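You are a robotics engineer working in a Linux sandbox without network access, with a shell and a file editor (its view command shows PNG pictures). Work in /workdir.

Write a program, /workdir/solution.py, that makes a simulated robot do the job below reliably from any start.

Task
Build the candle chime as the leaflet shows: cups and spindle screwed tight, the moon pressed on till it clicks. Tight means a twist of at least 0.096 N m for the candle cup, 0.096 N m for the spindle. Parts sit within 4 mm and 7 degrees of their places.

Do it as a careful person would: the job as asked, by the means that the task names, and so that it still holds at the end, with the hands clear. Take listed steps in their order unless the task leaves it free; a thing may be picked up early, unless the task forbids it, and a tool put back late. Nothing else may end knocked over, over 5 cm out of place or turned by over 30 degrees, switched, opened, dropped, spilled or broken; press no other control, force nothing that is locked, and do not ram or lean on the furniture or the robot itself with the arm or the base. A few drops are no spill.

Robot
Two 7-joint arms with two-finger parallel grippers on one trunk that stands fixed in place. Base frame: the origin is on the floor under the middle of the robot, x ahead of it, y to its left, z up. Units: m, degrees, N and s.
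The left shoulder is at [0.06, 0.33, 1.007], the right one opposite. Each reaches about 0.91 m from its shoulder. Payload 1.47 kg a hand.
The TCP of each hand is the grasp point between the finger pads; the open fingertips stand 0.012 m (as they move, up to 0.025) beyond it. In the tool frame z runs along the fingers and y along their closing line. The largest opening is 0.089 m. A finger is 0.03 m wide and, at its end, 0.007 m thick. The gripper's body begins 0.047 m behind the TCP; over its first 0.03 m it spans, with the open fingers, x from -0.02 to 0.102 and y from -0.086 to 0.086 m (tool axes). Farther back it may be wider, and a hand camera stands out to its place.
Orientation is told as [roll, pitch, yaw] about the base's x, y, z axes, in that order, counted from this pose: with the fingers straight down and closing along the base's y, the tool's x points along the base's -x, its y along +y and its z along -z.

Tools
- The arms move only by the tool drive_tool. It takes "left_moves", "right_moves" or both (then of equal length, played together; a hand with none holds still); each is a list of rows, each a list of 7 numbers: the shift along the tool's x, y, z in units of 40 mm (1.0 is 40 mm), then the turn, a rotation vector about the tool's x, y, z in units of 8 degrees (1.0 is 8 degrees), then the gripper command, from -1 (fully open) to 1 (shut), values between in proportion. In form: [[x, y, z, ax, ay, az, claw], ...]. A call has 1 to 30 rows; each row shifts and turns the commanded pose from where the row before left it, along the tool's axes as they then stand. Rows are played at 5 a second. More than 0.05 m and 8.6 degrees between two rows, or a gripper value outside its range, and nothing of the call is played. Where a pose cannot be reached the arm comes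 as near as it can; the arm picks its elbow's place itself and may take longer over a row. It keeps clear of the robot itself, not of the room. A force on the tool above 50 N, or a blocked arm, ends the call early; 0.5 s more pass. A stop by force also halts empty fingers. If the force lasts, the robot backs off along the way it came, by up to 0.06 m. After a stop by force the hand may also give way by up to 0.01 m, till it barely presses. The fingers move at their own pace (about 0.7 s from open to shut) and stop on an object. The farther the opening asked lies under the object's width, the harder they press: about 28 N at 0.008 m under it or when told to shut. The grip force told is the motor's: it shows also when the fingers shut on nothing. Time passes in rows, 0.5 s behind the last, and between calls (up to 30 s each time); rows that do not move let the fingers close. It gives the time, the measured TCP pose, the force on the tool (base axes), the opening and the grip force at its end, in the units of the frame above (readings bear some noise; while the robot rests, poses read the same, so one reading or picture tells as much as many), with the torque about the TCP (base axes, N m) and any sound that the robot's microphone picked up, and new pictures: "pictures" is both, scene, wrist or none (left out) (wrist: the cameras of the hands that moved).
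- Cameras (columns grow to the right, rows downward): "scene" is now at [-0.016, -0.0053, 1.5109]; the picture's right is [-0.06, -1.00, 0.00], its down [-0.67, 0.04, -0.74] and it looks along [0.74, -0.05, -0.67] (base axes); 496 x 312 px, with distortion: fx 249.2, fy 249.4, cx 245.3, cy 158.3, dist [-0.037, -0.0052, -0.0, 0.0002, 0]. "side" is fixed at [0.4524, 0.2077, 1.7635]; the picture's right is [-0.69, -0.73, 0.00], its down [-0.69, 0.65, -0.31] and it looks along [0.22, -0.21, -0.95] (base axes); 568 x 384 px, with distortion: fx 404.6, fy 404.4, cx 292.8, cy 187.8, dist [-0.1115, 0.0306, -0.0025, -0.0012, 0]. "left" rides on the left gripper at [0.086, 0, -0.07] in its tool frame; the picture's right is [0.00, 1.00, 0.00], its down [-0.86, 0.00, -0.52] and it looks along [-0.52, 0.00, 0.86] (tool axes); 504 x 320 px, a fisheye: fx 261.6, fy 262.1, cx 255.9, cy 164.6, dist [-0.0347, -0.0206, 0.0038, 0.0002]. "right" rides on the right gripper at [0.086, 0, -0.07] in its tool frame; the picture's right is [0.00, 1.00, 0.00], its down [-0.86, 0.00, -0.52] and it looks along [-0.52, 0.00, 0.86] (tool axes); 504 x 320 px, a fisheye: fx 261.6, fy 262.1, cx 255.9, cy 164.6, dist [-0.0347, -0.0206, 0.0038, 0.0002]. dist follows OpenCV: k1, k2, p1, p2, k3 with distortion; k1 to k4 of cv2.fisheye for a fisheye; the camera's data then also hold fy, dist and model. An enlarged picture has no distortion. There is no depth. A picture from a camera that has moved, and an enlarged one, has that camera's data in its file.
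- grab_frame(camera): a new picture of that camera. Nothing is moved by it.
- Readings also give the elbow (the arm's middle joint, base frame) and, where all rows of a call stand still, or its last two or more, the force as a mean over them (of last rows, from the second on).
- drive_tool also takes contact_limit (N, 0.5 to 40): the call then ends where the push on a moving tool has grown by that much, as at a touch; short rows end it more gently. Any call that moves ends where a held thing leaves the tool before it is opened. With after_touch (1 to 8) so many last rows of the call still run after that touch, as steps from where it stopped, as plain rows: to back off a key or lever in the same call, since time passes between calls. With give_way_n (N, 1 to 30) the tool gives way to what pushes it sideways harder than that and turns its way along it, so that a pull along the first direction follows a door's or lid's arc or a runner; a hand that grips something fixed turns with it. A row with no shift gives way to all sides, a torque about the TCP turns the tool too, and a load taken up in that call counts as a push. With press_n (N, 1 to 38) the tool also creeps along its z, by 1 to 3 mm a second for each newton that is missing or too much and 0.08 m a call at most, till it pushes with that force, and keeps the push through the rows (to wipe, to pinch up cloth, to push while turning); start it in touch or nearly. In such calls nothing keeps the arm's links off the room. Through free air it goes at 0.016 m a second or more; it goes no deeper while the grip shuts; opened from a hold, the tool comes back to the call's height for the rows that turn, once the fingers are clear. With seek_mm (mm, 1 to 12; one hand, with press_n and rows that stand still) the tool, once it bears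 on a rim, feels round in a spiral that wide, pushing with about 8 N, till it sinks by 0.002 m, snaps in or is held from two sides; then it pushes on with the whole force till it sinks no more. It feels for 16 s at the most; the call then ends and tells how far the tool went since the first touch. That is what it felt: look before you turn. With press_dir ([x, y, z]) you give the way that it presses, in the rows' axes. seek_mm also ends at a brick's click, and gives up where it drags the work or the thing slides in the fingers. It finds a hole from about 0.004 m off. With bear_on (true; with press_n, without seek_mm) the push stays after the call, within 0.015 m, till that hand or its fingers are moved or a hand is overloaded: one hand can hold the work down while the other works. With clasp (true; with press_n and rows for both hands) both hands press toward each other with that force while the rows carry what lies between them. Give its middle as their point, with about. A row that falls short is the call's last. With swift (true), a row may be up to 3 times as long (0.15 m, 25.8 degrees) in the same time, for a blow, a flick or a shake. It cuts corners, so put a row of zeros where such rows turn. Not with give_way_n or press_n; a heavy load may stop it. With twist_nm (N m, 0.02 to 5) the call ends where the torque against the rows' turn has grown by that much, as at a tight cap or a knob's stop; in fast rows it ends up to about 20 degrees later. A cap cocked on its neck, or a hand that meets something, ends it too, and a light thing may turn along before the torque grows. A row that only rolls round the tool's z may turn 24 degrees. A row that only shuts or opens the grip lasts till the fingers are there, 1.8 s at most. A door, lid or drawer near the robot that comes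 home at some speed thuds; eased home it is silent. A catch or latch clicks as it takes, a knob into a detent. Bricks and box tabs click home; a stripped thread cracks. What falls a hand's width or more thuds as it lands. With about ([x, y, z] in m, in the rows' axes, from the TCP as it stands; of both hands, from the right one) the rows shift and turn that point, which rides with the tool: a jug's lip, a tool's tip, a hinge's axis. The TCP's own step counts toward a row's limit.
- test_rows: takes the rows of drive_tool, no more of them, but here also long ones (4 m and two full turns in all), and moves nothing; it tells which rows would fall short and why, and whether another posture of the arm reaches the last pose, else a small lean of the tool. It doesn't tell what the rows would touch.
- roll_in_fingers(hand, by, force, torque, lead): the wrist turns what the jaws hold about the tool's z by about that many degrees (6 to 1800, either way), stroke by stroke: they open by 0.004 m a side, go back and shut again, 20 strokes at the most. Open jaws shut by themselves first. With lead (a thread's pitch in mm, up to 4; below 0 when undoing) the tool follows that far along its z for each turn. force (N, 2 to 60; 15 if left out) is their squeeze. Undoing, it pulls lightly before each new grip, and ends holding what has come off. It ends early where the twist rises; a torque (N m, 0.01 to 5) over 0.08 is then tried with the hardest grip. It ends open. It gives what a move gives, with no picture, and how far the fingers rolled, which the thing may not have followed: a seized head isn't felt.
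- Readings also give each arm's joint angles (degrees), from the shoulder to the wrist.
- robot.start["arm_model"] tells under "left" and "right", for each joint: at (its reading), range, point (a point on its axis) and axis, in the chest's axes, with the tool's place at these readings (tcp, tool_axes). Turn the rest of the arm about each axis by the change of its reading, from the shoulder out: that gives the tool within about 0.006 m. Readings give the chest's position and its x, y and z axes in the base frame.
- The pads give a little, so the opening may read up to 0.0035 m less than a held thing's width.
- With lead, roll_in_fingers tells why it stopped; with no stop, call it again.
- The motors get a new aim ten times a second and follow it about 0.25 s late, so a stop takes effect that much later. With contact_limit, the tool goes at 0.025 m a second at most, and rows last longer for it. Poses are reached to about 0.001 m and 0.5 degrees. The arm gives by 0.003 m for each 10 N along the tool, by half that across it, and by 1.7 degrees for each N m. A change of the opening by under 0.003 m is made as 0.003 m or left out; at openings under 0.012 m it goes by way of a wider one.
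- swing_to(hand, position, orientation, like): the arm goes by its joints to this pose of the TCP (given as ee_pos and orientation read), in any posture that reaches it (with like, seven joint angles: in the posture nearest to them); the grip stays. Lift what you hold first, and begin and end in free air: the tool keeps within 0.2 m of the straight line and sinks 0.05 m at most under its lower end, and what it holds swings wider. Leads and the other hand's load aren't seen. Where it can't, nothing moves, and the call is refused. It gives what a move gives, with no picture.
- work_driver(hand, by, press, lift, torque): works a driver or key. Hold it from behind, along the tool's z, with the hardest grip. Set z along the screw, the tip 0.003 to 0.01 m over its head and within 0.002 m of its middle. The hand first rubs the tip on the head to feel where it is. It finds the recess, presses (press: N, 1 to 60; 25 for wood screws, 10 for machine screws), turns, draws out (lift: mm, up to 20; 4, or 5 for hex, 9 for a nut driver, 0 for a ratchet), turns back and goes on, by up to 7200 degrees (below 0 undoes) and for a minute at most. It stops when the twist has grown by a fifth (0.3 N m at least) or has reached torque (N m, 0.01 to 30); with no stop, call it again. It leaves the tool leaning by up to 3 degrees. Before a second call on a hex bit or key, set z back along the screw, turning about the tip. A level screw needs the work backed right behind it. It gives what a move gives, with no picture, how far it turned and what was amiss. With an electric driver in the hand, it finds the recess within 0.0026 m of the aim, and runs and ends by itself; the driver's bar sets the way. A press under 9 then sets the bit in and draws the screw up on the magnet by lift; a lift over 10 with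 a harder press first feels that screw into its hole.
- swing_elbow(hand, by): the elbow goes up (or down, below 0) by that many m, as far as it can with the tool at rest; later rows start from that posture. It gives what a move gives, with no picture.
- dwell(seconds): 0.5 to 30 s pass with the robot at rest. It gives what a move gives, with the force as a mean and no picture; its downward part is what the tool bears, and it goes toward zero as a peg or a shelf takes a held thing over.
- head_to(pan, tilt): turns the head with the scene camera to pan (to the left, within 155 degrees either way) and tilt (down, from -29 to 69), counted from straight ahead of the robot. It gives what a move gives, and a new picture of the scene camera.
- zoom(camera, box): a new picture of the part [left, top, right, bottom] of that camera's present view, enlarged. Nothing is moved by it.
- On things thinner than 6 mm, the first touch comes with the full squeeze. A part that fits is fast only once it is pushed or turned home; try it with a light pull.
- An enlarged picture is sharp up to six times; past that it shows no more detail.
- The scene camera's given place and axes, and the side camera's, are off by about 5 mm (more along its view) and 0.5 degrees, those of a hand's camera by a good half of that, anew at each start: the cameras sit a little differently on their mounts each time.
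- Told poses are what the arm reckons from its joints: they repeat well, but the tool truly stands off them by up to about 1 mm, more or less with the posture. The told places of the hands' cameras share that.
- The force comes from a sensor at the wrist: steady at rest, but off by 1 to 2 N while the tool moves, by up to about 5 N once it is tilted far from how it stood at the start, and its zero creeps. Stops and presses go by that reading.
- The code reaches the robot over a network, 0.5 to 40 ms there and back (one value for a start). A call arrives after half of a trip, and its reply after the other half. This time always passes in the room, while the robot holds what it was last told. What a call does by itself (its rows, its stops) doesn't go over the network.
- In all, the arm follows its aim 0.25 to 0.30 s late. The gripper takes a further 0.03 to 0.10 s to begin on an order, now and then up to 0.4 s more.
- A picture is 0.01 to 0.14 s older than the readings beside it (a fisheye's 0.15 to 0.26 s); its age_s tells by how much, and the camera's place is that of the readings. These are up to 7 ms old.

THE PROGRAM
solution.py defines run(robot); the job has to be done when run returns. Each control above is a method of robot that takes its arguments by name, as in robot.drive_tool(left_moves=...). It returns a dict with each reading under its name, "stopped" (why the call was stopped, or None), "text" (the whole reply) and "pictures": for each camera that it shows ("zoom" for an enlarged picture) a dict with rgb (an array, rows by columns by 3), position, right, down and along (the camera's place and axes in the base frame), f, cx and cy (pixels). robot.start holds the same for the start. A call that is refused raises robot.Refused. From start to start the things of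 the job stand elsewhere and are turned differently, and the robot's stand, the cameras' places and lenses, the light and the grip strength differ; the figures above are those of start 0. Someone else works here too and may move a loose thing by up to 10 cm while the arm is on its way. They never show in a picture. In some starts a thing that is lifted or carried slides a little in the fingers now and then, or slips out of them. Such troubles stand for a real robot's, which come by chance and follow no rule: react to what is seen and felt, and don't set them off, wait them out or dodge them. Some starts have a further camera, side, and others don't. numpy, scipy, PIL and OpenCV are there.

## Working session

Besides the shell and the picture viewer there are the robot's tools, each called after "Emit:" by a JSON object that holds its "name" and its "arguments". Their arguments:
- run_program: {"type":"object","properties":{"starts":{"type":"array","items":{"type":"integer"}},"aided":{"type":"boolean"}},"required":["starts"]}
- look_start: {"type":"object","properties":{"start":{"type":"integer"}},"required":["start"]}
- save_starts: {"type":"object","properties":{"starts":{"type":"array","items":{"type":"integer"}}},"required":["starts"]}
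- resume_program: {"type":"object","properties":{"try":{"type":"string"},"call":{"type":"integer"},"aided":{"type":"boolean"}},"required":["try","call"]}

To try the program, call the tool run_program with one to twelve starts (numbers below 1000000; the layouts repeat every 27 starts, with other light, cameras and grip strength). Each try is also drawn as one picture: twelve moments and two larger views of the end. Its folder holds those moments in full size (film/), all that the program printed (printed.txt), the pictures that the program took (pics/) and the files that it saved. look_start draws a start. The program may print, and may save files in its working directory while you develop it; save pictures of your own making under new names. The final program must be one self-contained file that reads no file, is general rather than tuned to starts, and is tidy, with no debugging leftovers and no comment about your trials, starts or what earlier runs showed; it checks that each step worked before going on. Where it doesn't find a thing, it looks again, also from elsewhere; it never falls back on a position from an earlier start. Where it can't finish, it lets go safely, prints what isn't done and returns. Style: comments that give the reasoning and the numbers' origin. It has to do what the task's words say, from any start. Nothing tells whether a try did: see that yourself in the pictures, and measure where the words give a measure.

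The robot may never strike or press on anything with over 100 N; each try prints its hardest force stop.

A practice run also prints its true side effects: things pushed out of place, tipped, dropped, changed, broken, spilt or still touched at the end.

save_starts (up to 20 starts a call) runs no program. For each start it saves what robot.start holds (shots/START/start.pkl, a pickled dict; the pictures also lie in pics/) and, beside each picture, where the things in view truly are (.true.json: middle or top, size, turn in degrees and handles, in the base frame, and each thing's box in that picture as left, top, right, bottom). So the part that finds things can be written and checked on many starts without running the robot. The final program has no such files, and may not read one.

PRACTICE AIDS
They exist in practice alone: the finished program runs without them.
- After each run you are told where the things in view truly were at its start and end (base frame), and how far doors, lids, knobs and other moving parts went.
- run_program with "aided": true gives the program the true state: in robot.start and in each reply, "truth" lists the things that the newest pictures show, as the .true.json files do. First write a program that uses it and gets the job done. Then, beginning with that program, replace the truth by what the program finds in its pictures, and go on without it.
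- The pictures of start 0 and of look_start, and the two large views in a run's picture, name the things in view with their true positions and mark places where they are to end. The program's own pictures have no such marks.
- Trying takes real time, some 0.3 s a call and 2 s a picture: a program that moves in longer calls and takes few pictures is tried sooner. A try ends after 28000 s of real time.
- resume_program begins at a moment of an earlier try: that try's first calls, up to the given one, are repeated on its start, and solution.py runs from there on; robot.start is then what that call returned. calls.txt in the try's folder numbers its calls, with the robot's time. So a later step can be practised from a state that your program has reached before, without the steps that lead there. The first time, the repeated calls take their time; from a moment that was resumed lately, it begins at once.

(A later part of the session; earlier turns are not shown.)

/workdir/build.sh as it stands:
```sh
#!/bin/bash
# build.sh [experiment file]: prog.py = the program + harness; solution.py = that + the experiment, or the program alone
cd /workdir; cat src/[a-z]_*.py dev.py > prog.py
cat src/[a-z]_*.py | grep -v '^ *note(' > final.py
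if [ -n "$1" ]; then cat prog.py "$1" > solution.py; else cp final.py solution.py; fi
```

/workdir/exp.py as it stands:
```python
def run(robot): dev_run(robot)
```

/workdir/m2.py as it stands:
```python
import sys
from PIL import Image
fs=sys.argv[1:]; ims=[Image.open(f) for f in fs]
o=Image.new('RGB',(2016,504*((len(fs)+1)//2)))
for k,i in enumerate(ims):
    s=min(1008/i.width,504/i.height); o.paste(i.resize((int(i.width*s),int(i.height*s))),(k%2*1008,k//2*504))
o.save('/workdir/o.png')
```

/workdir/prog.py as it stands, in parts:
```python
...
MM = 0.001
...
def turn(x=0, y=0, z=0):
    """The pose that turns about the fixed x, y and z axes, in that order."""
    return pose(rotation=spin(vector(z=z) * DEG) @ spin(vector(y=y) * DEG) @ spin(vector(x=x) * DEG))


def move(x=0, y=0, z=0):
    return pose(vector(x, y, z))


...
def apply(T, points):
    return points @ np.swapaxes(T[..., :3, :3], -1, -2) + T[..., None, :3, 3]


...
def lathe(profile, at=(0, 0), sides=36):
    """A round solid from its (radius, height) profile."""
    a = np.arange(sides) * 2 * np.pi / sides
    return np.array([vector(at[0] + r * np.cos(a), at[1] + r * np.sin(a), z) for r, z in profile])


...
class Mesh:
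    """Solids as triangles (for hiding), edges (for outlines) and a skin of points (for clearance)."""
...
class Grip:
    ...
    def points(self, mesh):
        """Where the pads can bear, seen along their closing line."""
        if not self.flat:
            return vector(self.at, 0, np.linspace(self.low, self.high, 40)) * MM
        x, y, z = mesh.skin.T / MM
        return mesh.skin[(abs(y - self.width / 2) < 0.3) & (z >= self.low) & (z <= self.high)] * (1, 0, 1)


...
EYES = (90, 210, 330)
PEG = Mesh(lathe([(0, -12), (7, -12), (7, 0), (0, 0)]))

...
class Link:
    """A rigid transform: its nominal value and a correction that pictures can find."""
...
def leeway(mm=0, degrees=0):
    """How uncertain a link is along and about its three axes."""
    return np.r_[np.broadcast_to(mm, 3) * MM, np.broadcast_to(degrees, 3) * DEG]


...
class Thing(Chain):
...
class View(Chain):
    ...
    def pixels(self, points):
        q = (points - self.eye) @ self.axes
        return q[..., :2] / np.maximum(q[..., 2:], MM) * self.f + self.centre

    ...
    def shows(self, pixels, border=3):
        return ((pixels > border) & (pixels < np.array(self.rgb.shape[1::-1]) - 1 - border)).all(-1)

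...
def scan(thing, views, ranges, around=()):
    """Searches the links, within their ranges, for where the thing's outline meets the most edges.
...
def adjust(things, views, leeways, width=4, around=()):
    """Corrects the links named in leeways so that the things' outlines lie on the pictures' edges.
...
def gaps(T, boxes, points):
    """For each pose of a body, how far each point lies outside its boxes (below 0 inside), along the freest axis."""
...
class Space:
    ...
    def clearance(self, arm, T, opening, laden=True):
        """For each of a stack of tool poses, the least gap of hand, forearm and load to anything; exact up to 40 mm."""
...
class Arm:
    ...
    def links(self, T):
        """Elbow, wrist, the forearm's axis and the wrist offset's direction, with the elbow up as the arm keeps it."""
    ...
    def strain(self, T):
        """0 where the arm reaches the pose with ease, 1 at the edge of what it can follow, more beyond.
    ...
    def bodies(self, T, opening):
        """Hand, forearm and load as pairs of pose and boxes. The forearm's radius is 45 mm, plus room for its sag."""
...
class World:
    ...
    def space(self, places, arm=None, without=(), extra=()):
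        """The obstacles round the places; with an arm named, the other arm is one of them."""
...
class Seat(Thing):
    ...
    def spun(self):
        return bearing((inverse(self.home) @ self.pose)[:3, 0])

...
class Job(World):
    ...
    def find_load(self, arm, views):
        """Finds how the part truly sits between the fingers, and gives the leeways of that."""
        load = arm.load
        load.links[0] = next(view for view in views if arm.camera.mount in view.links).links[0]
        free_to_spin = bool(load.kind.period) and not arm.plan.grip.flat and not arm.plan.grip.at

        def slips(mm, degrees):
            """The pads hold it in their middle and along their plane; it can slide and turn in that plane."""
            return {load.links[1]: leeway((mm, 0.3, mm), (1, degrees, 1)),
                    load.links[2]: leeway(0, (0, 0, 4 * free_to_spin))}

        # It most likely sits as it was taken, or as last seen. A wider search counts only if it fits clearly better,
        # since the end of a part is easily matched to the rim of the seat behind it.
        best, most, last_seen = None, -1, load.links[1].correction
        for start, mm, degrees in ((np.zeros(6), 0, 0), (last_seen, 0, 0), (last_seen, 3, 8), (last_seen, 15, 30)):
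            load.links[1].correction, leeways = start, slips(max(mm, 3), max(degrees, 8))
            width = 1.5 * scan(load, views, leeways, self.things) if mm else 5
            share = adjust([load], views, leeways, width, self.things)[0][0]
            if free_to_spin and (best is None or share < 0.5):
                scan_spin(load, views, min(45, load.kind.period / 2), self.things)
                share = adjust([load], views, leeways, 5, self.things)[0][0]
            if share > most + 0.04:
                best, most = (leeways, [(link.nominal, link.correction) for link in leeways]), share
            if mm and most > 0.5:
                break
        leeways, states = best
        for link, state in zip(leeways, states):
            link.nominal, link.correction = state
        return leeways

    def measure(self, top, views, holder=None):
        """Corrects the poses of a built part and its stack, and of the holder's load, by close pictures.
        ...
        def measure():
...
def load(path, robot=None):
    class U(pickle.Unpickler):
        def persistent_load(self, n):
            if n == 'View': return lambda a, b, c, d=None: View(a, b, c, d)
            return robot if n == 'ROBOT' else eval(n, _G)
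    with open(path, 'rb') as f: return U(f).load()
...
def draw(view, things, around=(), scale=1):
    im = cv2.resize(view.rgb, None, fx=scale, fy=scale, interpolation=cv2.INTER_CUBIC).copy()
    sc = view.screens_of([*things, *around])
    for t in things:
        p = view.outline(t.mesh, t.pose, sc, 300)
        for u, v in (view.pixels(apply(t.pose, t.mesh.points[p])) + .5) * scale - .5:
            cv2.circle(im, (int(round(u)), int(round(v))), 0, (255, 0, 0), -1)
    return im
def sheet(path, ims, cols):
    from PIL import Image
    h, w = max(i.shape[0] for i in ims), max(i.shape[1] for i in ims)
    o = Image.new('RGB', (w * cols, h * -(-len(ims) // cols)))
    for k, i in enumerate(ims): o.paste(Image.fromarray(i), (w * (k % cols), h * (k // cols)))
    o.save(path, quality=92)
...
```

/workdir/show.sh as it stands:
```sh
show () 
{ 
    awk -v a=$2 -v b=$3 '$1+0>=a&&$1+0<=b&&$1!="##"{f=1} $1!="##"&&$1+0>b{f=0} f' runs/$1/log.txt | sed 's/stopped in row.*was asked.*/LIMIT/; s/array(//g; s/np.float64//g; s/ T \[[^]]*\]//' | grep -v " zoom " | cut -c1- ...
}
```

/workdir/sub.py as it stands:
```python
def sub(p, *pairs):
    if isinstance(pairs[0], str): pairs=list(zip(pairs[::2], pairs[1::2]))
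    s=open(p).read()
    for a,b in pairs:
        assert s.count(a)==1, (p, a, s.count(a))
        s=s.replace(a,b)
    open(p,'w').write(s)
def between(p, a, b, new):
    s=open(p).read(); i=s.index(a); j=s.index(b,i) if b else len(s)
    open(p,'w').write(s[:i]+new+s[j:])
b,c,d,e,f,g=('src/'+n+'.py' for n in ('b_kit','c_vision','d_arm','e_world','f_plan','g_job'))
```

```bash
cd /workdir; ls runs/033_start63/*.pk | tail -8 | tr '\n' ' '; ls runs/033_start63/c*.pk | tr '\n' ' '; cat > u7.py <<'EOF'
from prog import *
import prog, glob
job, steps = load(sorted(glob.glob('runs/033_start63/c*_526.pk'))[-1]); job.robot=None; prog.JOB=job
arm = job.arms[1]
sp = job.space([arm.aim[:3,3]], arm)
for dz in (0, .01, .02, .04, .08):
  for dx in (0, -.02, -.05):
    T = (move(dx, 0, dz) @ arm.aim)[None]
    print(dz, dx, 'clear', (sp.clearance(arm, T, arm.width)/MM).round(1), (sp.clearance(arm, T, arm.width, laden=False)/MM).round(1), 'strain', arm.strain(T).round(2))
print(arm.aim, arm.aim @ arm.in_hand)
for fr, boxes in arm.bodies(arm.aim[None], np.array([arm.width])):
    g = gaps(fr, boxes, sp.points)[0] - sp.radii; i = g.argmin(); print(g[i], sp.points[i])
EOF
python3 u7.py; . ./show.sh; show 033_start57 1130 1480 200 | grep "^##\|LIMIT\|stopped" | grep -v "^## measure\|^## check" | cut -c1-170
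```

```text
runs/033_start63/m0480.pk runs/033_start63/m0482.pk runs/033_start63/m0486.pk runs/033_start63/m0505.pk runs/033_start63/m0507.pk runs/033_start63/m0511.pk runs/033_start63/m0517.pk runs/033_start63/m0520.pk runs/033_start63/c01_526.pk runs/033_start63/c02_526.pk runs/033_start63/c03_526.pk runs/033_start63/c04_526.pk runs/033_start63/c21_526.pk runs/033_start63/c24_444.pk runs/033_start63/c25_416.pk runs/033_start63/c26_355.pk runs/033_start63/c27_281.pk runs/033_start63/c28_233.pk runs/033_start63/c29_207.pk runs/033_start63/c30_163.pk runs/033_start63/c31_139.pk runs/033_start63/c32_98.pk runs/033_start63/c33_26.pk 0 0 clear [-12.4] [1.7] strain [1.48]
0 -0.02 clear [-11.1] [2.8] strain [0.98]
0 -0.05 clear [-13.1] [1.5] strain [0.25]
0.01 0 clear [-12.2] [3.1] strain [1.49]
0.01 -0.02 clear [-11.9] [3.1] strain [1.]
0.01 -0.05 clear [-13.2] [1.8] strain [0.26]
0.02 0 clear [-11.] [3.2] strain [1.51]
0.02 -0.02 clear [-12.4] [3.4] strain [1.02]
0.02 -0.05 clear [-3.6] [5.7] strain [0.28]
0.04 0 clear [-2.5] [12.] strain [1.55]
0.04 -0.02 clear [1.2] [10.4] strain [1.06]
0.04 -0.05 clear [12.1] [14.4] strain [0.33]
0.08 0 clear [33.8] [54.7] strain [1.69]
0.08 -0.02 clear [30.5] [53.] strain [1.21]
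0.08 -0.05 clear [17.7] [31.] strain [0.48]
[[ 0.99  0.04  0.16  0.81]
 [ 0.05 -1.   -0.02 -0.21]
 [ 0.16  0.03 -0.99  0.8 ]
 [ 0.    0.    0.    1.  ]] [[-0.12 -0.95  0.27  0.79]
 [ 0.99 -0.12  0.04 -0.16]
 [-0.    0.27  0.96  0.77]
 [ 0.    0.    0.    1.  ]]
0.0017221603 [ 0.8  -0.21  0.77]
0.08538698 [ 0.69 -0.14  0.88]
-0.012368846 [ 0.79 -0.11  0.79]
## TROUBLE DROP striker at [ 698. -304.  840.] tilt 26
## recognise striker 84 [ 0.99 -0.12  0.06] 80 [ 0.99 -0.12  0.05]
## refind striker 0.82 [ 749.26 -303.92  752.75] tilt 86.0 yaw 82
## plan striker
## plan striker
## plan striker
## plan striker right w 3.5 cost 2.3 lean 88 head [-7. -7.] centre [ 0.   0.  48.1] op 16
## plan striker
## plan striker
## plan striker
## plan striker right w 2 cost 0.1 lean 9 head [-65. -65.] centre [-0.6  0.  83.6] op 17
## plan striker
## plan striker
## plan striker
## plan striker
## plan striker right w 2 cost 0.8 lean 34 head [65. 34.] centre [ 2.1  0.  83.8] op 18
## refind striker 0.27 [ 719.08   23.26 1014.34] tilt 9.7 yaw -104
## TROUBLE the striker is no longer where it was seen
## recognise striker 101 [ 0.99 -0.08  0.09] 93 [ 0.99 -0.08  0.09]
## refind striker 0.7 [ 747.75 -305.37  751.95] tilt 84.6 yaw 84
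## plan striker
## plan striker
## plan striker
## plan striker right w 3.5 cost 3.6 lean 86 head [-5. -5.] centre [ 0.   0.  54.6] op 13
## plan striker left w 2 cost 2.3 lean 60 head [33. 33.] centre [-1.2  0.  84.5] op 15
## refind striker 0.63 [ 747.31 -303.83  752.87] tilt 83.9 yaw 83
1191 t 3215.1 r 5 {'contact_limit': 2} p [0.7446, -0.3037, 0.7753] F [-1.1, -0.3, 0.5] w 0.0129 j [-1, 55, 5, 66, -7, 57, 12] LIMIT
## seated -1.5 0.0
## ======== fit striker t 3276.2 wall 5568
## plan striker right w 2 cost 0.1 lean 12 head [-65.  34.] centre [-0.8  0.  83.6] op 18
## refind striker 0.7 [ 702.35 -374.88  800.03] tilt 0.4 yaw -65
## TROUBLE DROP striker at [ 657. -223.  873.] tilt 42
## recognise striker 88 [0.99 0.12 0.1 ] 86 [0.99 0.13 0.09]
## refind striker 0.67 [ 592.07 -333.34  752.54] tilt 84.0 yaw 99
## plan striker
## plan striker
## plan striker
## plan striker
## plan striker
## plan striker right w 2 cost 0.1 lean 13 head [74. 34.] centre [ 0.6  0.  83.7] op 16
## refind striker 0.32 [612.82 -40.94 967.39] tilt 2.8 yaw -112
## plan striker right w 2 cost 0.2 lean 20 head [68. 34.] centre [ 1.2  0.  83.8] op 18
## refind striker 0.29 [613.14 -42.21 961.23] tilt 3.1 yaw -26
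## TROUBLE the striker is no longer where it was seen
## recognise striker 141 [0.99 0.12 0.1 ] 138 [0.99 0.12 0.09]
## refind striker 0.8 [ 591.98 -333.34  753.97] tilt 84.5 yaw 98
## plan striker
## plan striker
## plan striker
## plan striker
## plan striker
## nudge right 3.0 [ 536.43 -350.3   781.72] [ 628.34 -321.24  781.72] [-0.04 -0.04 -1.  ]
1293 t 3529.4 r 15 {'contact_limit': 2} p [0.5355, -0.3492, 0.774] F [-1.3, -0.6, 0.3] w 0.0 j [-15, 21, 14, 125, -12, 37, -100] LIMIT
1295 t 3532.0 r 25 {'contact_limit': 6} p [0.5462, -0.3464, 0.7763] F [-2.3, -0.7, 1.9] w 0.0 j [-15, 23, 14, 122, -12, 39, -100] LIMIT
## recognise striker 91 [0.99 0.13 0.08] 90 [0.99 0.13 0.1 ]
## refind striker 0.69 [ 594.02 -333.31  752.64] tilt 84.7 yaw 99
## plan striker
## plan striker
## plan striker
## plan striker
## plan striker
## nudge right 2.9 [ 539.84 -347.8   783.09] [ 635.14 -317.51  783.09] [-0.15 -0.16 -0.97]
1316 t 3620.0 r 15 {'contact_limit': 2} p [0.5405, -0.3484, 0.7745] F [-1.4, -0.7, 0.4] w 0.0 j [4, 25, -3, 117, -11, 48, 71] LIMIT
1318 t 3622.7 r 25 {'contact_limit': 6} p [0.5552, -0.3433, 0.7775] F [-0.8, -0.1, 2.5] w 0.0 j [4, 27, -3, 113, -10, 50, 71] LIMIT
## recognise striker 89 [0.99 0.1  0.06] 80 [0.99 0.13 0.1 ]
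## refind striker 0.67 [ 595.45 -332.42  753.58] tilt 86.4 yaw 97
## plan striker
## plan striker
## plan striker
## plan striker
## plan striker
## nudge right 3.3 [ 546.07 -339.98  785.61] [ 615.58 -315.03  785.61] [-0.13 -0.46 -0.88]
1339 t 3713.4 r 15 {'contact_limit': 2} p [0.5462, -0.3395, 0.7772] F [-1.8, -0.8, 0.5] w 0.0 j [19, 29, -11, 113, -26, 54, 86] LIMIT
1341 t 3718.9 r 19 {'contact_limit': 6} p [0.6118, -0.3166, 0.7794] F [-1.4, -0.8, -0.2] w 0.0 j [19, 40, -10, 94, -22, 62, 82] LIMIT
## TROUBLE no hand can get at a striker
## recognise striker 83 [0.96 0.26 0.11] 76 [0.96 0.26 0.1 ]
## refind striker 0.85 [ 605.96 -332.76  754.6 ] tilt 83.1 yaw 107
## plan striker
## plan striker
## plan striker
## plan striker right w 3.5 cost 3.3 lean 83 head [14. 14.] centre [ 0.   0.  55.2] op 13
## plan striker
## plan striker
## plan striker right w 2 cost 0.2 lean 17 head [67. 35.] centre [ 0.9  0.  83.8] op 18
## refind striker 0.21 [600.51 -51.82 978.64] tilt 3.5 yaw -85
## TROUBLE the striker is no longer where it was seen
## recognise striker 96 [0.96 0.25 0.12] 92 [0.96 0.25 0.11]
## refind striker 0.7 [ 604.66 -332.77  752.81] tilt 82.4 yaw 107
## plan striker
## plan striker
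## plan striker
## plan striker
## plan striker
## nudge right 3.4 [ 548.37 -345.54  783.49] [ 640.72 -318.23  783.49] [-0.03 -0.17 -0.99]
1392 t 3923.2 r 15 {'contact_limit': 2} p [0.548, -0.3465, 0.776] F [-1.3, -0.7, 0.6] w 0.0 j [8, 22, -8, 122, -12, 38, -85] LIMIT
1394 t 3927.6 r 25 {'contact_limit': 6} p [0.5946, -0.3319, 0.779] F [-1.1, 0.1, 2.3] w 0.0 j [8, 29, -6, 111, -10, 43, -85] LIMIT
## recognise striker 84 [0.96 0.26 0.1 ] 81 [0.96 0.27 0.1 ]
## refind striker 0.67 [ 604.91 -334.27  752.4 ] tilt 84.1 yaw 107
## plan striker
## plan striker
## plan striker
## plan striker
## plan striker
## nudge right 3.1 [ 565.65 -329.2   785.62] [ 660.01 -297.17  785.62] [ 0.34 -0.64 -0.69]
1416 t 4022.2 r 15 {'contact_limit': 2} p [0.5649, -0.3292, 0.7772] F [-1.4, -0.9, 0.5] w 0.0 j [52, 32, -40, 127, -58, 31, 105] LIMIT
1418 t 4028.9 r 26 {'contact_limit': 6} p [0.6506, -0.3019, 0.7781] F [-1.8, -0.9, 0.0] w 0.0 j [43, 42, -32, 108, -46, 37, 93] LIMIT
## recognise striker 138 [ 0.92 -0.38  0.1 ] 133 [ 0.91 -0.41  0.05]
## refind striker 0.82 [ 614.07 -321.52  753.77] tilt 83.8 yaw 65
## plan striker
## plan striker
## plan striker
## plan striker right w 3.5 cost 2.7 lean 84 head [-23. -23.] centre [ 0.   0.  54.4] op 13
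## plan striker left w 2 cost 0.7 lean 76 head [35. 35.] centre [-0.8  0.  83.4] op 18
## refind striker 0.7 [ 613.61 -321.8   752.82] tilt 85.2 yaw 65
1442 t 4100.7 r 5 {'contact_limit': 2} p [0.6131, -0.3173, 0.7761] F [-1.9, -0.5, 0.9] w 0.0129 j [22, 35, -21, 103, 7, 48, 23] LIMIT
1446 t 4122.6 r 30  p [0.574, 0.1794, 0.8491] F [-0.73, -0.58, 0.73] w 0.0 j [24, 47, 19, 82, 36, 36, -10] stopped in row 30 (right hand): the held thing left the tool; t
## TROUBLE the striker has left the fingers
## ======== arrange star carrier t 4122.6 wall 7066
## align striker -0.0
## align striker -0.1
## align star carrier 54.4
## plan star carrier right w 16 cost 0.6 lean 23 head [-9. 45.] centre [ 0.   0.  10.1] op 31
```

```bash
cd /workdir; . ./show.sh; show 033_start61 1125 1200 200 | grep -v "^## measure" | awk '/^##/ || /contact_limit/ || / [lr] 1 /' | cut -c1-190; grep -h "^## check" runs/033_start*/log.txt runs/032*/log.txt| grep -v "None evid" | awk '{for(i=1;i<=NF;i++) if($i=="evidence") print $(i+1), $(i-1), $0}' | sort -n | head -24 | cut -c1-130; show 033_start57 1595 1640 200 | grep "^##" | cut -c1-250
```

```text
## check moon None evidence 0 [0. 0. 0.] [0. 0. 0.]
## recognise moon 114 [ 0.52 -0.85 -0.1 ] 114 [ 0.52 -0.85 -0.1 ]
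## refind moon 0.84 [ 764.08 -252.21  754.17] tilt 95.7 yaw 30
## plan moon
## plan moon right w 14 cost 1.7 lean 95 head [-59. -59.] centre [0.  0.  4.4] op 28
## plan moon left w 2.3 cost 1.4 lean 32 head [-60. -60.] centre [-6.2  0.  31.4] op 18
1131 t 2588.2 r 1  p [0.7636, -0.2245, 0.8351] F [-0.48, 0.23, -0.21] w 0.0289 j [16, 50, -19, 72, 42, 55, 93]  
## refind moon 0.71 [ 763.58 -253.24  755.45] tilt 94.4 yaw 30
1134 t 2593.7 r 1  p [0.7446, -0.2371, 0.827] F [-0.2, 0.1, -0.8] w 0.0289 j [20, 49, -20, 72, 21, 55, 56]  
1135 t 2596.7 r 12 {'contact_limit': 5} p [0.75, -0.2338, 0.7831] F [-1.7, 0.0, 3.6] w 0.0289 j [19, 54, -18, 71, 22, 51, 55]  
1136 t 2597.9 r 5 {'contact_limit': 2} p [0.7496, -0.2345, 0.7833] F [-1.4, -0.4, 1.4] w 0.0286 j [19, 54, -18, 71, 22, 51, 55] LIMIT
1138 t 2600.8 r 1  p [0.7497, -0.2343, 0.786] F [-0.58, 0.1, 2.74] w 0.0 j [19, 54, -18, 71, 22, 51, 56]  
## TROUBLE the fingers shut to 0 mm instead of 14
## check moon None evidence 0 [0. 0. 0.] [0. 0. 0.]
## recognise moon 130 [ 0.51 -0.85 -0.11] 37 [ 0.41 -0.9  -0.13]
## refind moon 0.84 [ 767.97 -253.83  754.44] tilt 96.2 yaw 29
## plan moon
## plan moon right w 14 cost 1.7 lean 95 head [-60. -60.] centre [0.  0.  4.3] op 28
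## plan moon left w 2.3 cost 1.4 lean 32 head [-61. -61.] centre [-6.2  0.  31.4] op 16
1163 t 2686.1 r 1  p [0.7562, -0.2629, 0.824] F [-0.07, 0.36, -0.66] w 0.0279 j [22, 49, -18, 74, -2, 49, -55]  
## refind moon 0.7 [ 767.77 -253.33  755.07] tilt 97.0 yaw 28
1166 t 2693.2 r 1  p [0.7483, -0.2401, 0.827] F [-0.3, 0.2, -0.4] w 0.0279 j [24, 52, -29, 71, 33, 58, 51]  
1167 t 2696.2 r 12 {'contact_limit': 5} p [0.7541, -0.235, 0.7822] F [-0.6, -0.8, 2.0] w 0.0279 j [23, 57, -27, 69, 34, 54, 51]  
1168 t 2697.4 r 5 {'contact_limit': 2} p [0.754, -0.2351, 0.7821] F [-0.4, -0.1, 0.1] w 0.0279 j [23, 56, -27, 70, 34, 54, 50] LIMIT
1170 t 2700.3 r 1  p [0.7551, -0.2343, 0.7865] F [-0.45, 0.34, 2.49] w 0.0061 j [23, 56, -27, 69, 34, 54, 50]  
## TROUBLE the fingers shut to 6 mm instead of 14
1172 t 2704.3 l 1  p [0.5906, 0.3959, 1.0466] F [-0.2, 0.1, -0.3] w 0.0292 j [7, 11, -16, 91, 3, 78, -9]  
## check moon None evidence 0 [0. 0. 0.] [0. 0. 0.]
## recognise moon 136 [ 0.53 -0.84 -0.11] 132 [ 0.53 -0.84 -0.1 ]
## refind moon 0.85 [ 770.47 -254.4   754.29] tilt 96.2 yaw 31
## plan moon
## plan moon right w 14 cost 1.8 lean 95 head [-59. -59.] centre [0.  0.  4.3] op 28
## plan moon left w 2.3 cost 1.5 lean 37 head [-69. -69.] centre [-6.1  0.  32.4] op 16
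1195 t 2780.0 r 1  p [0.7719, -0.2841, 0.8379] F [0.04, 0.58, -1.07] w 0.0279 j [28, 52, -25, 75, -19, 46, -50]  
## refind moon 0.66 [ 770.43 -253.32  755.75] tilt 97.2 yaw 30
1198 t 2788.1 r 1  p [0.7501, -0.2414, 0.8278] F [0.0, 0.5, -0.7] w 0.0279 j [23, 51, -28, 71, 33, 58, 49]  
1199 t 2791.0 r 12 {'contact_limit': 5} p [0.756, -0.2361, 0.7812] F [-0.4, 0.4, -0.3] w 0.0279 j [22, 57, -26, 69, 34, 54, 49]  
1200 t 2792.7 r 5 {'contact_limit': 2} p [0.756, -0.2364, 0.777] F [-0.1, 0.4, -0.1] w 0.0279 j [22, 57, -26, 69, 34, 54, 49] LIMIT
11 0.45 ## check bell bar 0.45 evidence 11 [ 2.05  6.29 17.36] [-5.04  0.28  7.55]
24 0.47 ## check striker 0.47 evidence 24 [  8.44 -10.67  66.01] [ 2.1   6.57 31.6 ]
25 0.4 ## check cup 0.4 evidence 25 [ 0.95 -0.11  3.12] [0.03 0.33 0.  ]
26 0.48 ## check striker 0.48 evidence 26 [ 4.22 -5.76 15.67] [ 4.1   3.67 40.46]
39 0.51 ## check striker 0.51 evidence 39 [ 3.18  0.81 25.38] [-1.55  3.58 32.65]
45 0.44 ## check cup 0.44 evidence 45 [ 0.91 -0.05  3.08] [-0.12  0.26  0.  ]
49 0.47 ## check cup 0.47 evidence 49 [ 0.14 -0.47  2.93] [-0.21 -1.05 -0.  ]
50 0.63 ## check spindle 0.63 evidence 50 [-0.05  0.06  1.46] [ 0.3  -0.13 -0.  ]
60 0.46 ## check cup 0.46 evidence 60 [0.58 0.37 3.32] [ 0.64 -1.87  0.  ]
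60 0.62 ## check spindle 0.62 evidence 60 [-0.11  0.09  0.  ] [ 0.29 -0.01  0.  ]
60 0.64 ## check spindle 0.64 evidence 60 [-0.13 -0.22  0.64] [-0.5   0.19  0.  ]
76 0.49 ## check cup 0.49 evidence 76 [ 1.13 -0.22  2.89] [ 0.02  0.15 -0.  ]
78 0.51 ## check cup 0.51 evidence 78 [-0.77 -0.02  3.05] [-0.16  0.35 -0.  ]
80 0.6 ## check cup 0.6 evidence 80 [ 0.65 -0.4  -0.09] [-0.02 -0.17 -0.  ]
81 0.58 ## check cup 0.58 evidence 81 [-0.58  0.46 -0.31] [ 0.04 -0.19  0.  ]
84 0.51 ## check cup 0.51 evidence 84 [ 0.1  -0.1   3.23] [-0.33  0.65  0.  ]
86 0.54 ## check cup 0.54 evidence 86 [ 0.45  0.59 -0.11] [ 0.15  0.14 -0.  ]
87 0.73 ## check spindle 0.73 evidence 87 [-0.09 -0.22  1.82] [ 0.13 -0.04  0.  ]
90 0.47 ## check bell 0.47 evidence 90 [ 0.04  0.61 -0.95] [3.77 0.41 0.05]
97 0.53 ## check cup 0.53 evidence 97 [-0.13 -0.39  3.22] [ 1.06  0.47 -0.  ]
99 0.63 ## check cup 0.63 evidence 99 [-0.45 -0.29 -0.06] [-0.1   0.04 -0.  ]
99 0.68 ## check cup 0.68 evidence 99 [-0.52 -0.74 -0.42] [-0.27 -0.13 -0.  ]
102 0.75 ## check bell 0.75 evidence 102 [-0.45  0.03  3.32] [1.56 1.6  0.03]
106 0.61 ## check cup 0.61 evidence 106 [-0.65  0.63 -0.09] [0.15 0.06 0.  ]
## recognise moon 116 [ 0.   -0.99 -0.11] 116 [ 0.   -0.99 -0.11]
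## refind moon 0.84 [ 666.04 -239.3   754.28] tilt 96.3 yaw -1
## plan moon
## plan moon right w 14 cost 1.3 lean 87 head [-90. -90.] centre [0.  0.  7.4] op 27
## plan moon left w 2.3 cost 1.7 lean 35 head [-51. -51.] centre [-6.8  0.  33.5] op 18
## refind moon 0.8 [ 666.58 -239.51  755.13] tilt 95.6 yaw -1
## measure   {'moon': (0.21, 460)} base [691.58 -40.37 750.27] -0.6 ('held', [-0.5,  0. , -0.7, -0.1, -2.7,  0. ]), -2.1) obs [[-0. ,  0.1, -0. ])]
## TROUBLE the moon is not seen between the fingers
## set_down 2.5 [   0.03   -0.26    0.02    0.01   -0.18  131.97 -150.03    0.91]
## recognise moon 104 [ 0.9   0.41 -0.12] 104 [ 0.91  0.4  -0.1 ]
## refind moon 0.82 [ 737.21 -306.88  754.43] tilt 96.3 yaw 112
## plan moon
## plan moon right w 14 cost 1.4 lean 95 head [25. 25.] centre [0.  0.  4.7] op 27
## plan moon left w 2.3 cost 1.2 lean 70 head [-91. -91.] centre [-5.4  0.  33.8] op 18
## refind moon 0.6 [ 737.95 -307.78  756.97] tilt 93.7 yaw 112
## plan moon
## plan moon right w 14 cost 1.2 lean 94 head [24. 24.] centre [0.  0.  5.9] op 27
## plan moon left w 2.3 cost 1.2 lean 71 head [-91. -91.] centre [-5.2  0.  34.2] op 15
## refind moon 0.6 [ 737.86 -307.8   756.71] tilt 94.0 yaw 112
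```

```bash
cd /workdir; . ./show.sh; show 033_start57 1603 1612 200; cat > u8.py <<'EOF'
from prog import *
import prog
job, views, things = load('runs/032_start89/m1029.pk'); job.robot=None; prog.JOB=job
pegs=[s for s in job.stands if s.mesh is PEG]
v=views[0]
for s in pegs:
    if v.shows(v.pixels(s.middle)):
        t=Thing(None,[Link(s.pose)],PEG); adjust([t],[v],{t.links[0]:leeway((3,3,.5))},8)
        p=v.pixels(apply(t.pose,np.array([[0,0,z*MM] for z in (0,5,10,15,20,25)]))); print(p)
        c=p[1].astype(int); im=cv2.resize(v.rgb[max(0,c[1]-50):c[1]+50,c[0]-60:c[0]+40],None,fx=6,fy=6,interpolation=cv2.INTER_CUBIC)
        for q in p: cv2.circle(im,tuple(np.rint((q-(c[0]-60,max(0,c[1]-50))+.5)*6).astype(int).tolist()),3,(255,0,0),-1)
        sheet('o1.jpg',[im],1)
EOF
python3 u8.py; python3 m2.py o1.jpg runs/033_start57/v1611_measure.jpg
```

```text
1603 t 4463.1 r 5 {'contact_limit': 2} p [0.6663, -0.2205, 0.7768] F [-1.5, -0.5, 1.1] w 0.0261 j [19, 41, -13, 92, 23, 47, 82] LIMIT
1604 t 4464.0 r 2  p [0.6662, -0.2207, 0.7779] F [-1.3, -0.4, 0.5] w 0.0261 j [19, 41, -13, 93, 23, 48, 82]  
1605 t 4465.0 r 1  p [0.6662, -0.2207, 0.7777] F [-1.33, -0.54, 0.48] w 0.0135 j [19, 41, -13, 93, 23, 47, 82]  
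1606 t 4466.1 r 3  p [0.666, -0.2209, 0.7923] F [-1.6, -0.4, 0.3] w 0.0135 j [19, 39, -14, 92, 23, 49, 83]  
1607 t 4482.7 r 25  p [0.5645, 0.1656, 0.8409] F [-1.04, -0.25, 0.57] w 0.0129 j [29, 45, 15, 80, 18, 41, -14]  
1608 t 4483.6 l 1  p [0.591, 0.396, 1.0488] F [-0.2, -1.32, -0.82] w 0.018 j [-4, 11, -4, 90, 1, 79, -8]  
1609 t 4486.3 l 10  p [0.6225, 0.2442, 0.8686] F [-0.11, -1.76, -0.11] w 0.018 j [-14, 45, 7, 79, 41, 88, -20]  
## measure   {'moon': (0.21, 460)} base [691.58 -40.37 750.27] -0.6 ('held', [-0.5,  0. , -0.7, -0.1, -2.7,  0. ]), -2.1) obs [[-0. ,  0.1, -0. ])]
## TROUBLE the moon is not seen between the fingers
1612 t 4491.4 l 7  p [0.5896, 0.3968, 1.046] F [0.0, -1.7, -1.2] w 0.018 j [-4, 11, -4, 90, 1, 79, -8]  
## set_down 2.5 [   0.03   -0.26    0.02    0.01   -0.18  131.97 -150.03    0.91]
[[124.72  57.93]
 [118.25  55.43]
 [111.65  52.89]
 [104.93  50.29]
 [ 98.08  47.65]
 [ 91.1   44.95]]
```

View /workdir/o.png

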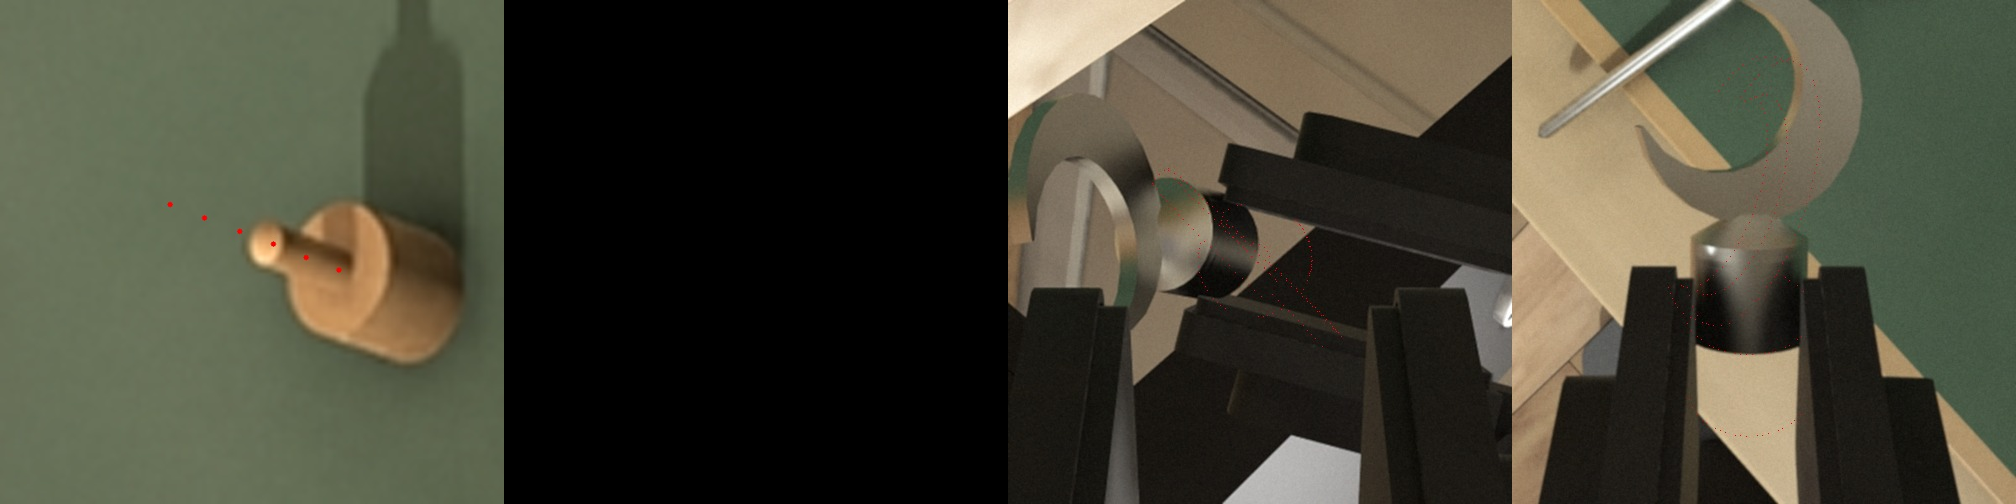

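```bash
cd /workdir; python3 - <<'EOF'
from sub import *
sub(b, "PEG = Mesh(lathe([(0, -12), (7, -12), (7, 0), (0, 0)]))", "PEG = Mesh(lathe([(0, -12), (7, -12), (7, 0), (2.2, 0), (2.2, 12), (0, 12)]))")
sub(g, """        best, most, last_seen = None, -1, load.links[1].correction
""", """        best, most, last_seen, spun = None, -1, load.links[1].correction, load.links[2].pose
""", """            load.links[1].correction, leeways = start, slips(max(mm, 3), max(degrees, 8))
""", """            load.links[1].correction, leeways = start, slips(max(mm, 3), max(degrees, 8))
            load.links[2].nominal, load.links[2].correction = spun, np.zeros(6)
""")
EOF
./build.sh exp.py; cat > u9.py <<'EOF'
from prog import *
import prog
for i in range(4):
    job, views, things = load('runs/033_start57/m1611.pk'); job.robot=None; prog.JOB=job
    arm=[a for a in job.arms if a.load][0]; arm.load.links[1].correction*=0
    try: job.measure(None, views, arm)
    except Trouble as t: print(t)
EOF
python3 u9.py
```

```text
## measure   {'moon': (0.23, 465)} base [691.58 -40.37 750.27] -0.6 ('held', array([ 0. ,  0.1, -1.7,  0.2, -4.8,  0.1]), -2.6) obs [array([ 0. ,  0.5, -0.1])]
the moon is not seen between the fingers
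## measure   {'moon': (0.23, 465)} base [691.58 -40.37 750.27] -0.6 ('held', array([ 0. ,  0.1, -1.7,  0.2, -4.8,  0.1]), -2.6) obs [array([ 0. ,  0.5, -0.1])]
the moon is not seen between the fingers
## measure   {'moon': (0.23, 465)} base [691.58 -40.37 750.27] -0.6 ('held', array([ 0. ,  0.1, -1.7,  0.2, -4.8,  0.1]), -2.6) obs [array([ 0. ,  0.5, -0.1])]
the moon is not seen between the fingers
## measure   {'moon': (0.23, 465)} base [691.58 -40.37 750.27] -0.6 ('held', array([ 0. ,  0.1, -1.7,  0.2, -4.8,  0.1]), -2.6) obs [array([ 0. ,  0.5, -0.1])]
the moon is not seen between the fingers
```

```bash
cd /workdir; cat > u10.py <<'EOF'
from prog import *
import prog
job, views, things = load('runs/033_start57/m1611.pk'); job.robot=None; prog.JOB=job
arm=[a for a in job.arms if a.load][0]; ld=arm.load; spun=ld.links[2].nominal
res=[]
for s in (-40,-20,0,20,40):
  for mm,dg in ((15,30),(15,10),(25,45)):
    ld.links[1].correction=np.zeros(6); ld.links[2].nominal=spun@turn(z=s); ld.links[2].correction=np.zeros(6)
    lw={ld.links[1]: leeway((mm,.3,mm),(1,dg,1)), ld.links[2]: leeway(0,(0,0,4))}
    w=1.5*scan(ld,views,lw,job.things); c=ld.links[1].correction/leeway(1,1)
    sh=adjust([ld],views,lw,w,job.things)[0][0]
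    print(s,mm,dg,w,c.round(1),round(sh,2),(ld.links[1].correction/leeway(1,1)).round(1), (ld.links[2].correction/leeway(1,1)).round(1)[5])
    res.append((sh,[draw(v,[ld],[],2) for v in views]))
sheet('o1.jpg',max(res,key=lambda r:r[0])[1],2)
EOF
python3 u10.py
```

```text
-40 15 30 12.0 [  1.2   0.    8.9   0.1 -28.9   0.3] 0.72 [  1.2   0.2   8.9  -0.4 -28.9   0.7] -0.8
-40 15 10 12.0 [  0.9   0.   11.1  -0.  -10.    0.1] 0.29 [  0.6   0.2  10.9  -0.1 -11.   -0.2] -2.5
-40 25 45 12.0 [  1.3   0.1   8.7   0.3 -28.6   0. ] 0.72 [  1.2   0.2   8.9  -0.4 -28.9   0.7] -0.8
-20 15 30 12.0 [  1.4   0.1   8.8  -0.4 -27.5   0.7] 0.72 [  1.1   0.2   8.9  -1.6 -28.9   0.4] -19.5
-20 15 10 12.0 [ -0.8  -0.   15.   -0.2 -10.    0.3] 0.3 [ -0.8   0.4  13.3  -0.9 -17.5   0.7] -11.9
-20 25 45 12.0 [  0.7   0.    8.8  -0.  -29.1   0.3] 0.72 [  1.1   0.2   8.9  -1.6 -28.9   0.4] -19.5
0 15 30 12.0 [-12.    0.    6.7   0.   30.    0.4] 0.23 [-13.3  -0.1   7.3  -0.   30.    0.2] -1.9
0 15 10 12.0 [ 9.6  0.   0.9 -0.   5.1  0.1] 0.25 [ 8.9  0.5  2.  -0.   2.9  0.5] -1.3
0 25 45 12.0 [-2.  -0.   7.9  0.4 44.2  0.5] 0.32 [ 0.2  0.1  7.3 -0.4 48.  -0.2] -1.3
20 15 30 12.0 [-15.    0.    8.    0.1  29.7   0.4] 0.23 [-16.3   0.1   8.3  -0.4  28.4  -0.1] -5.4
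20 15 10 12.0 [-7.1  0.1  6.4 -0.2  2.7  0.7] 0.26 [-6.8  0.1  6.5 -0.1  0.5  2. ] -4.0
20 25 45 12.0 [-15.9  -0.1   8.3   0.1  29.4   0.3] 0.24 [-16.8  -0.1   8.2  -0.2  27.5   0.3] -5.7
40 15 30 12.0 [-9.8  0.  -9.2  0.2 16.2  0.1] 0.23 [-7.3 -0.2 -8.5 -0.5 22.6 -0.9] -0.9
40 15 10 12.0 [-13.8  -0.  -11.4  -0.1   6.3  -0.4] 0.26 [-15.5  -0.4 -11.4  -0.    3.4  -0.6] 0.5
40 25 45 12.0 [-13.6  -0.    8.    0.2  31.3  -0.3] 0.25 [-16.4   0.1   7.6  -0.7  28.4  -1.4] 2.1
```

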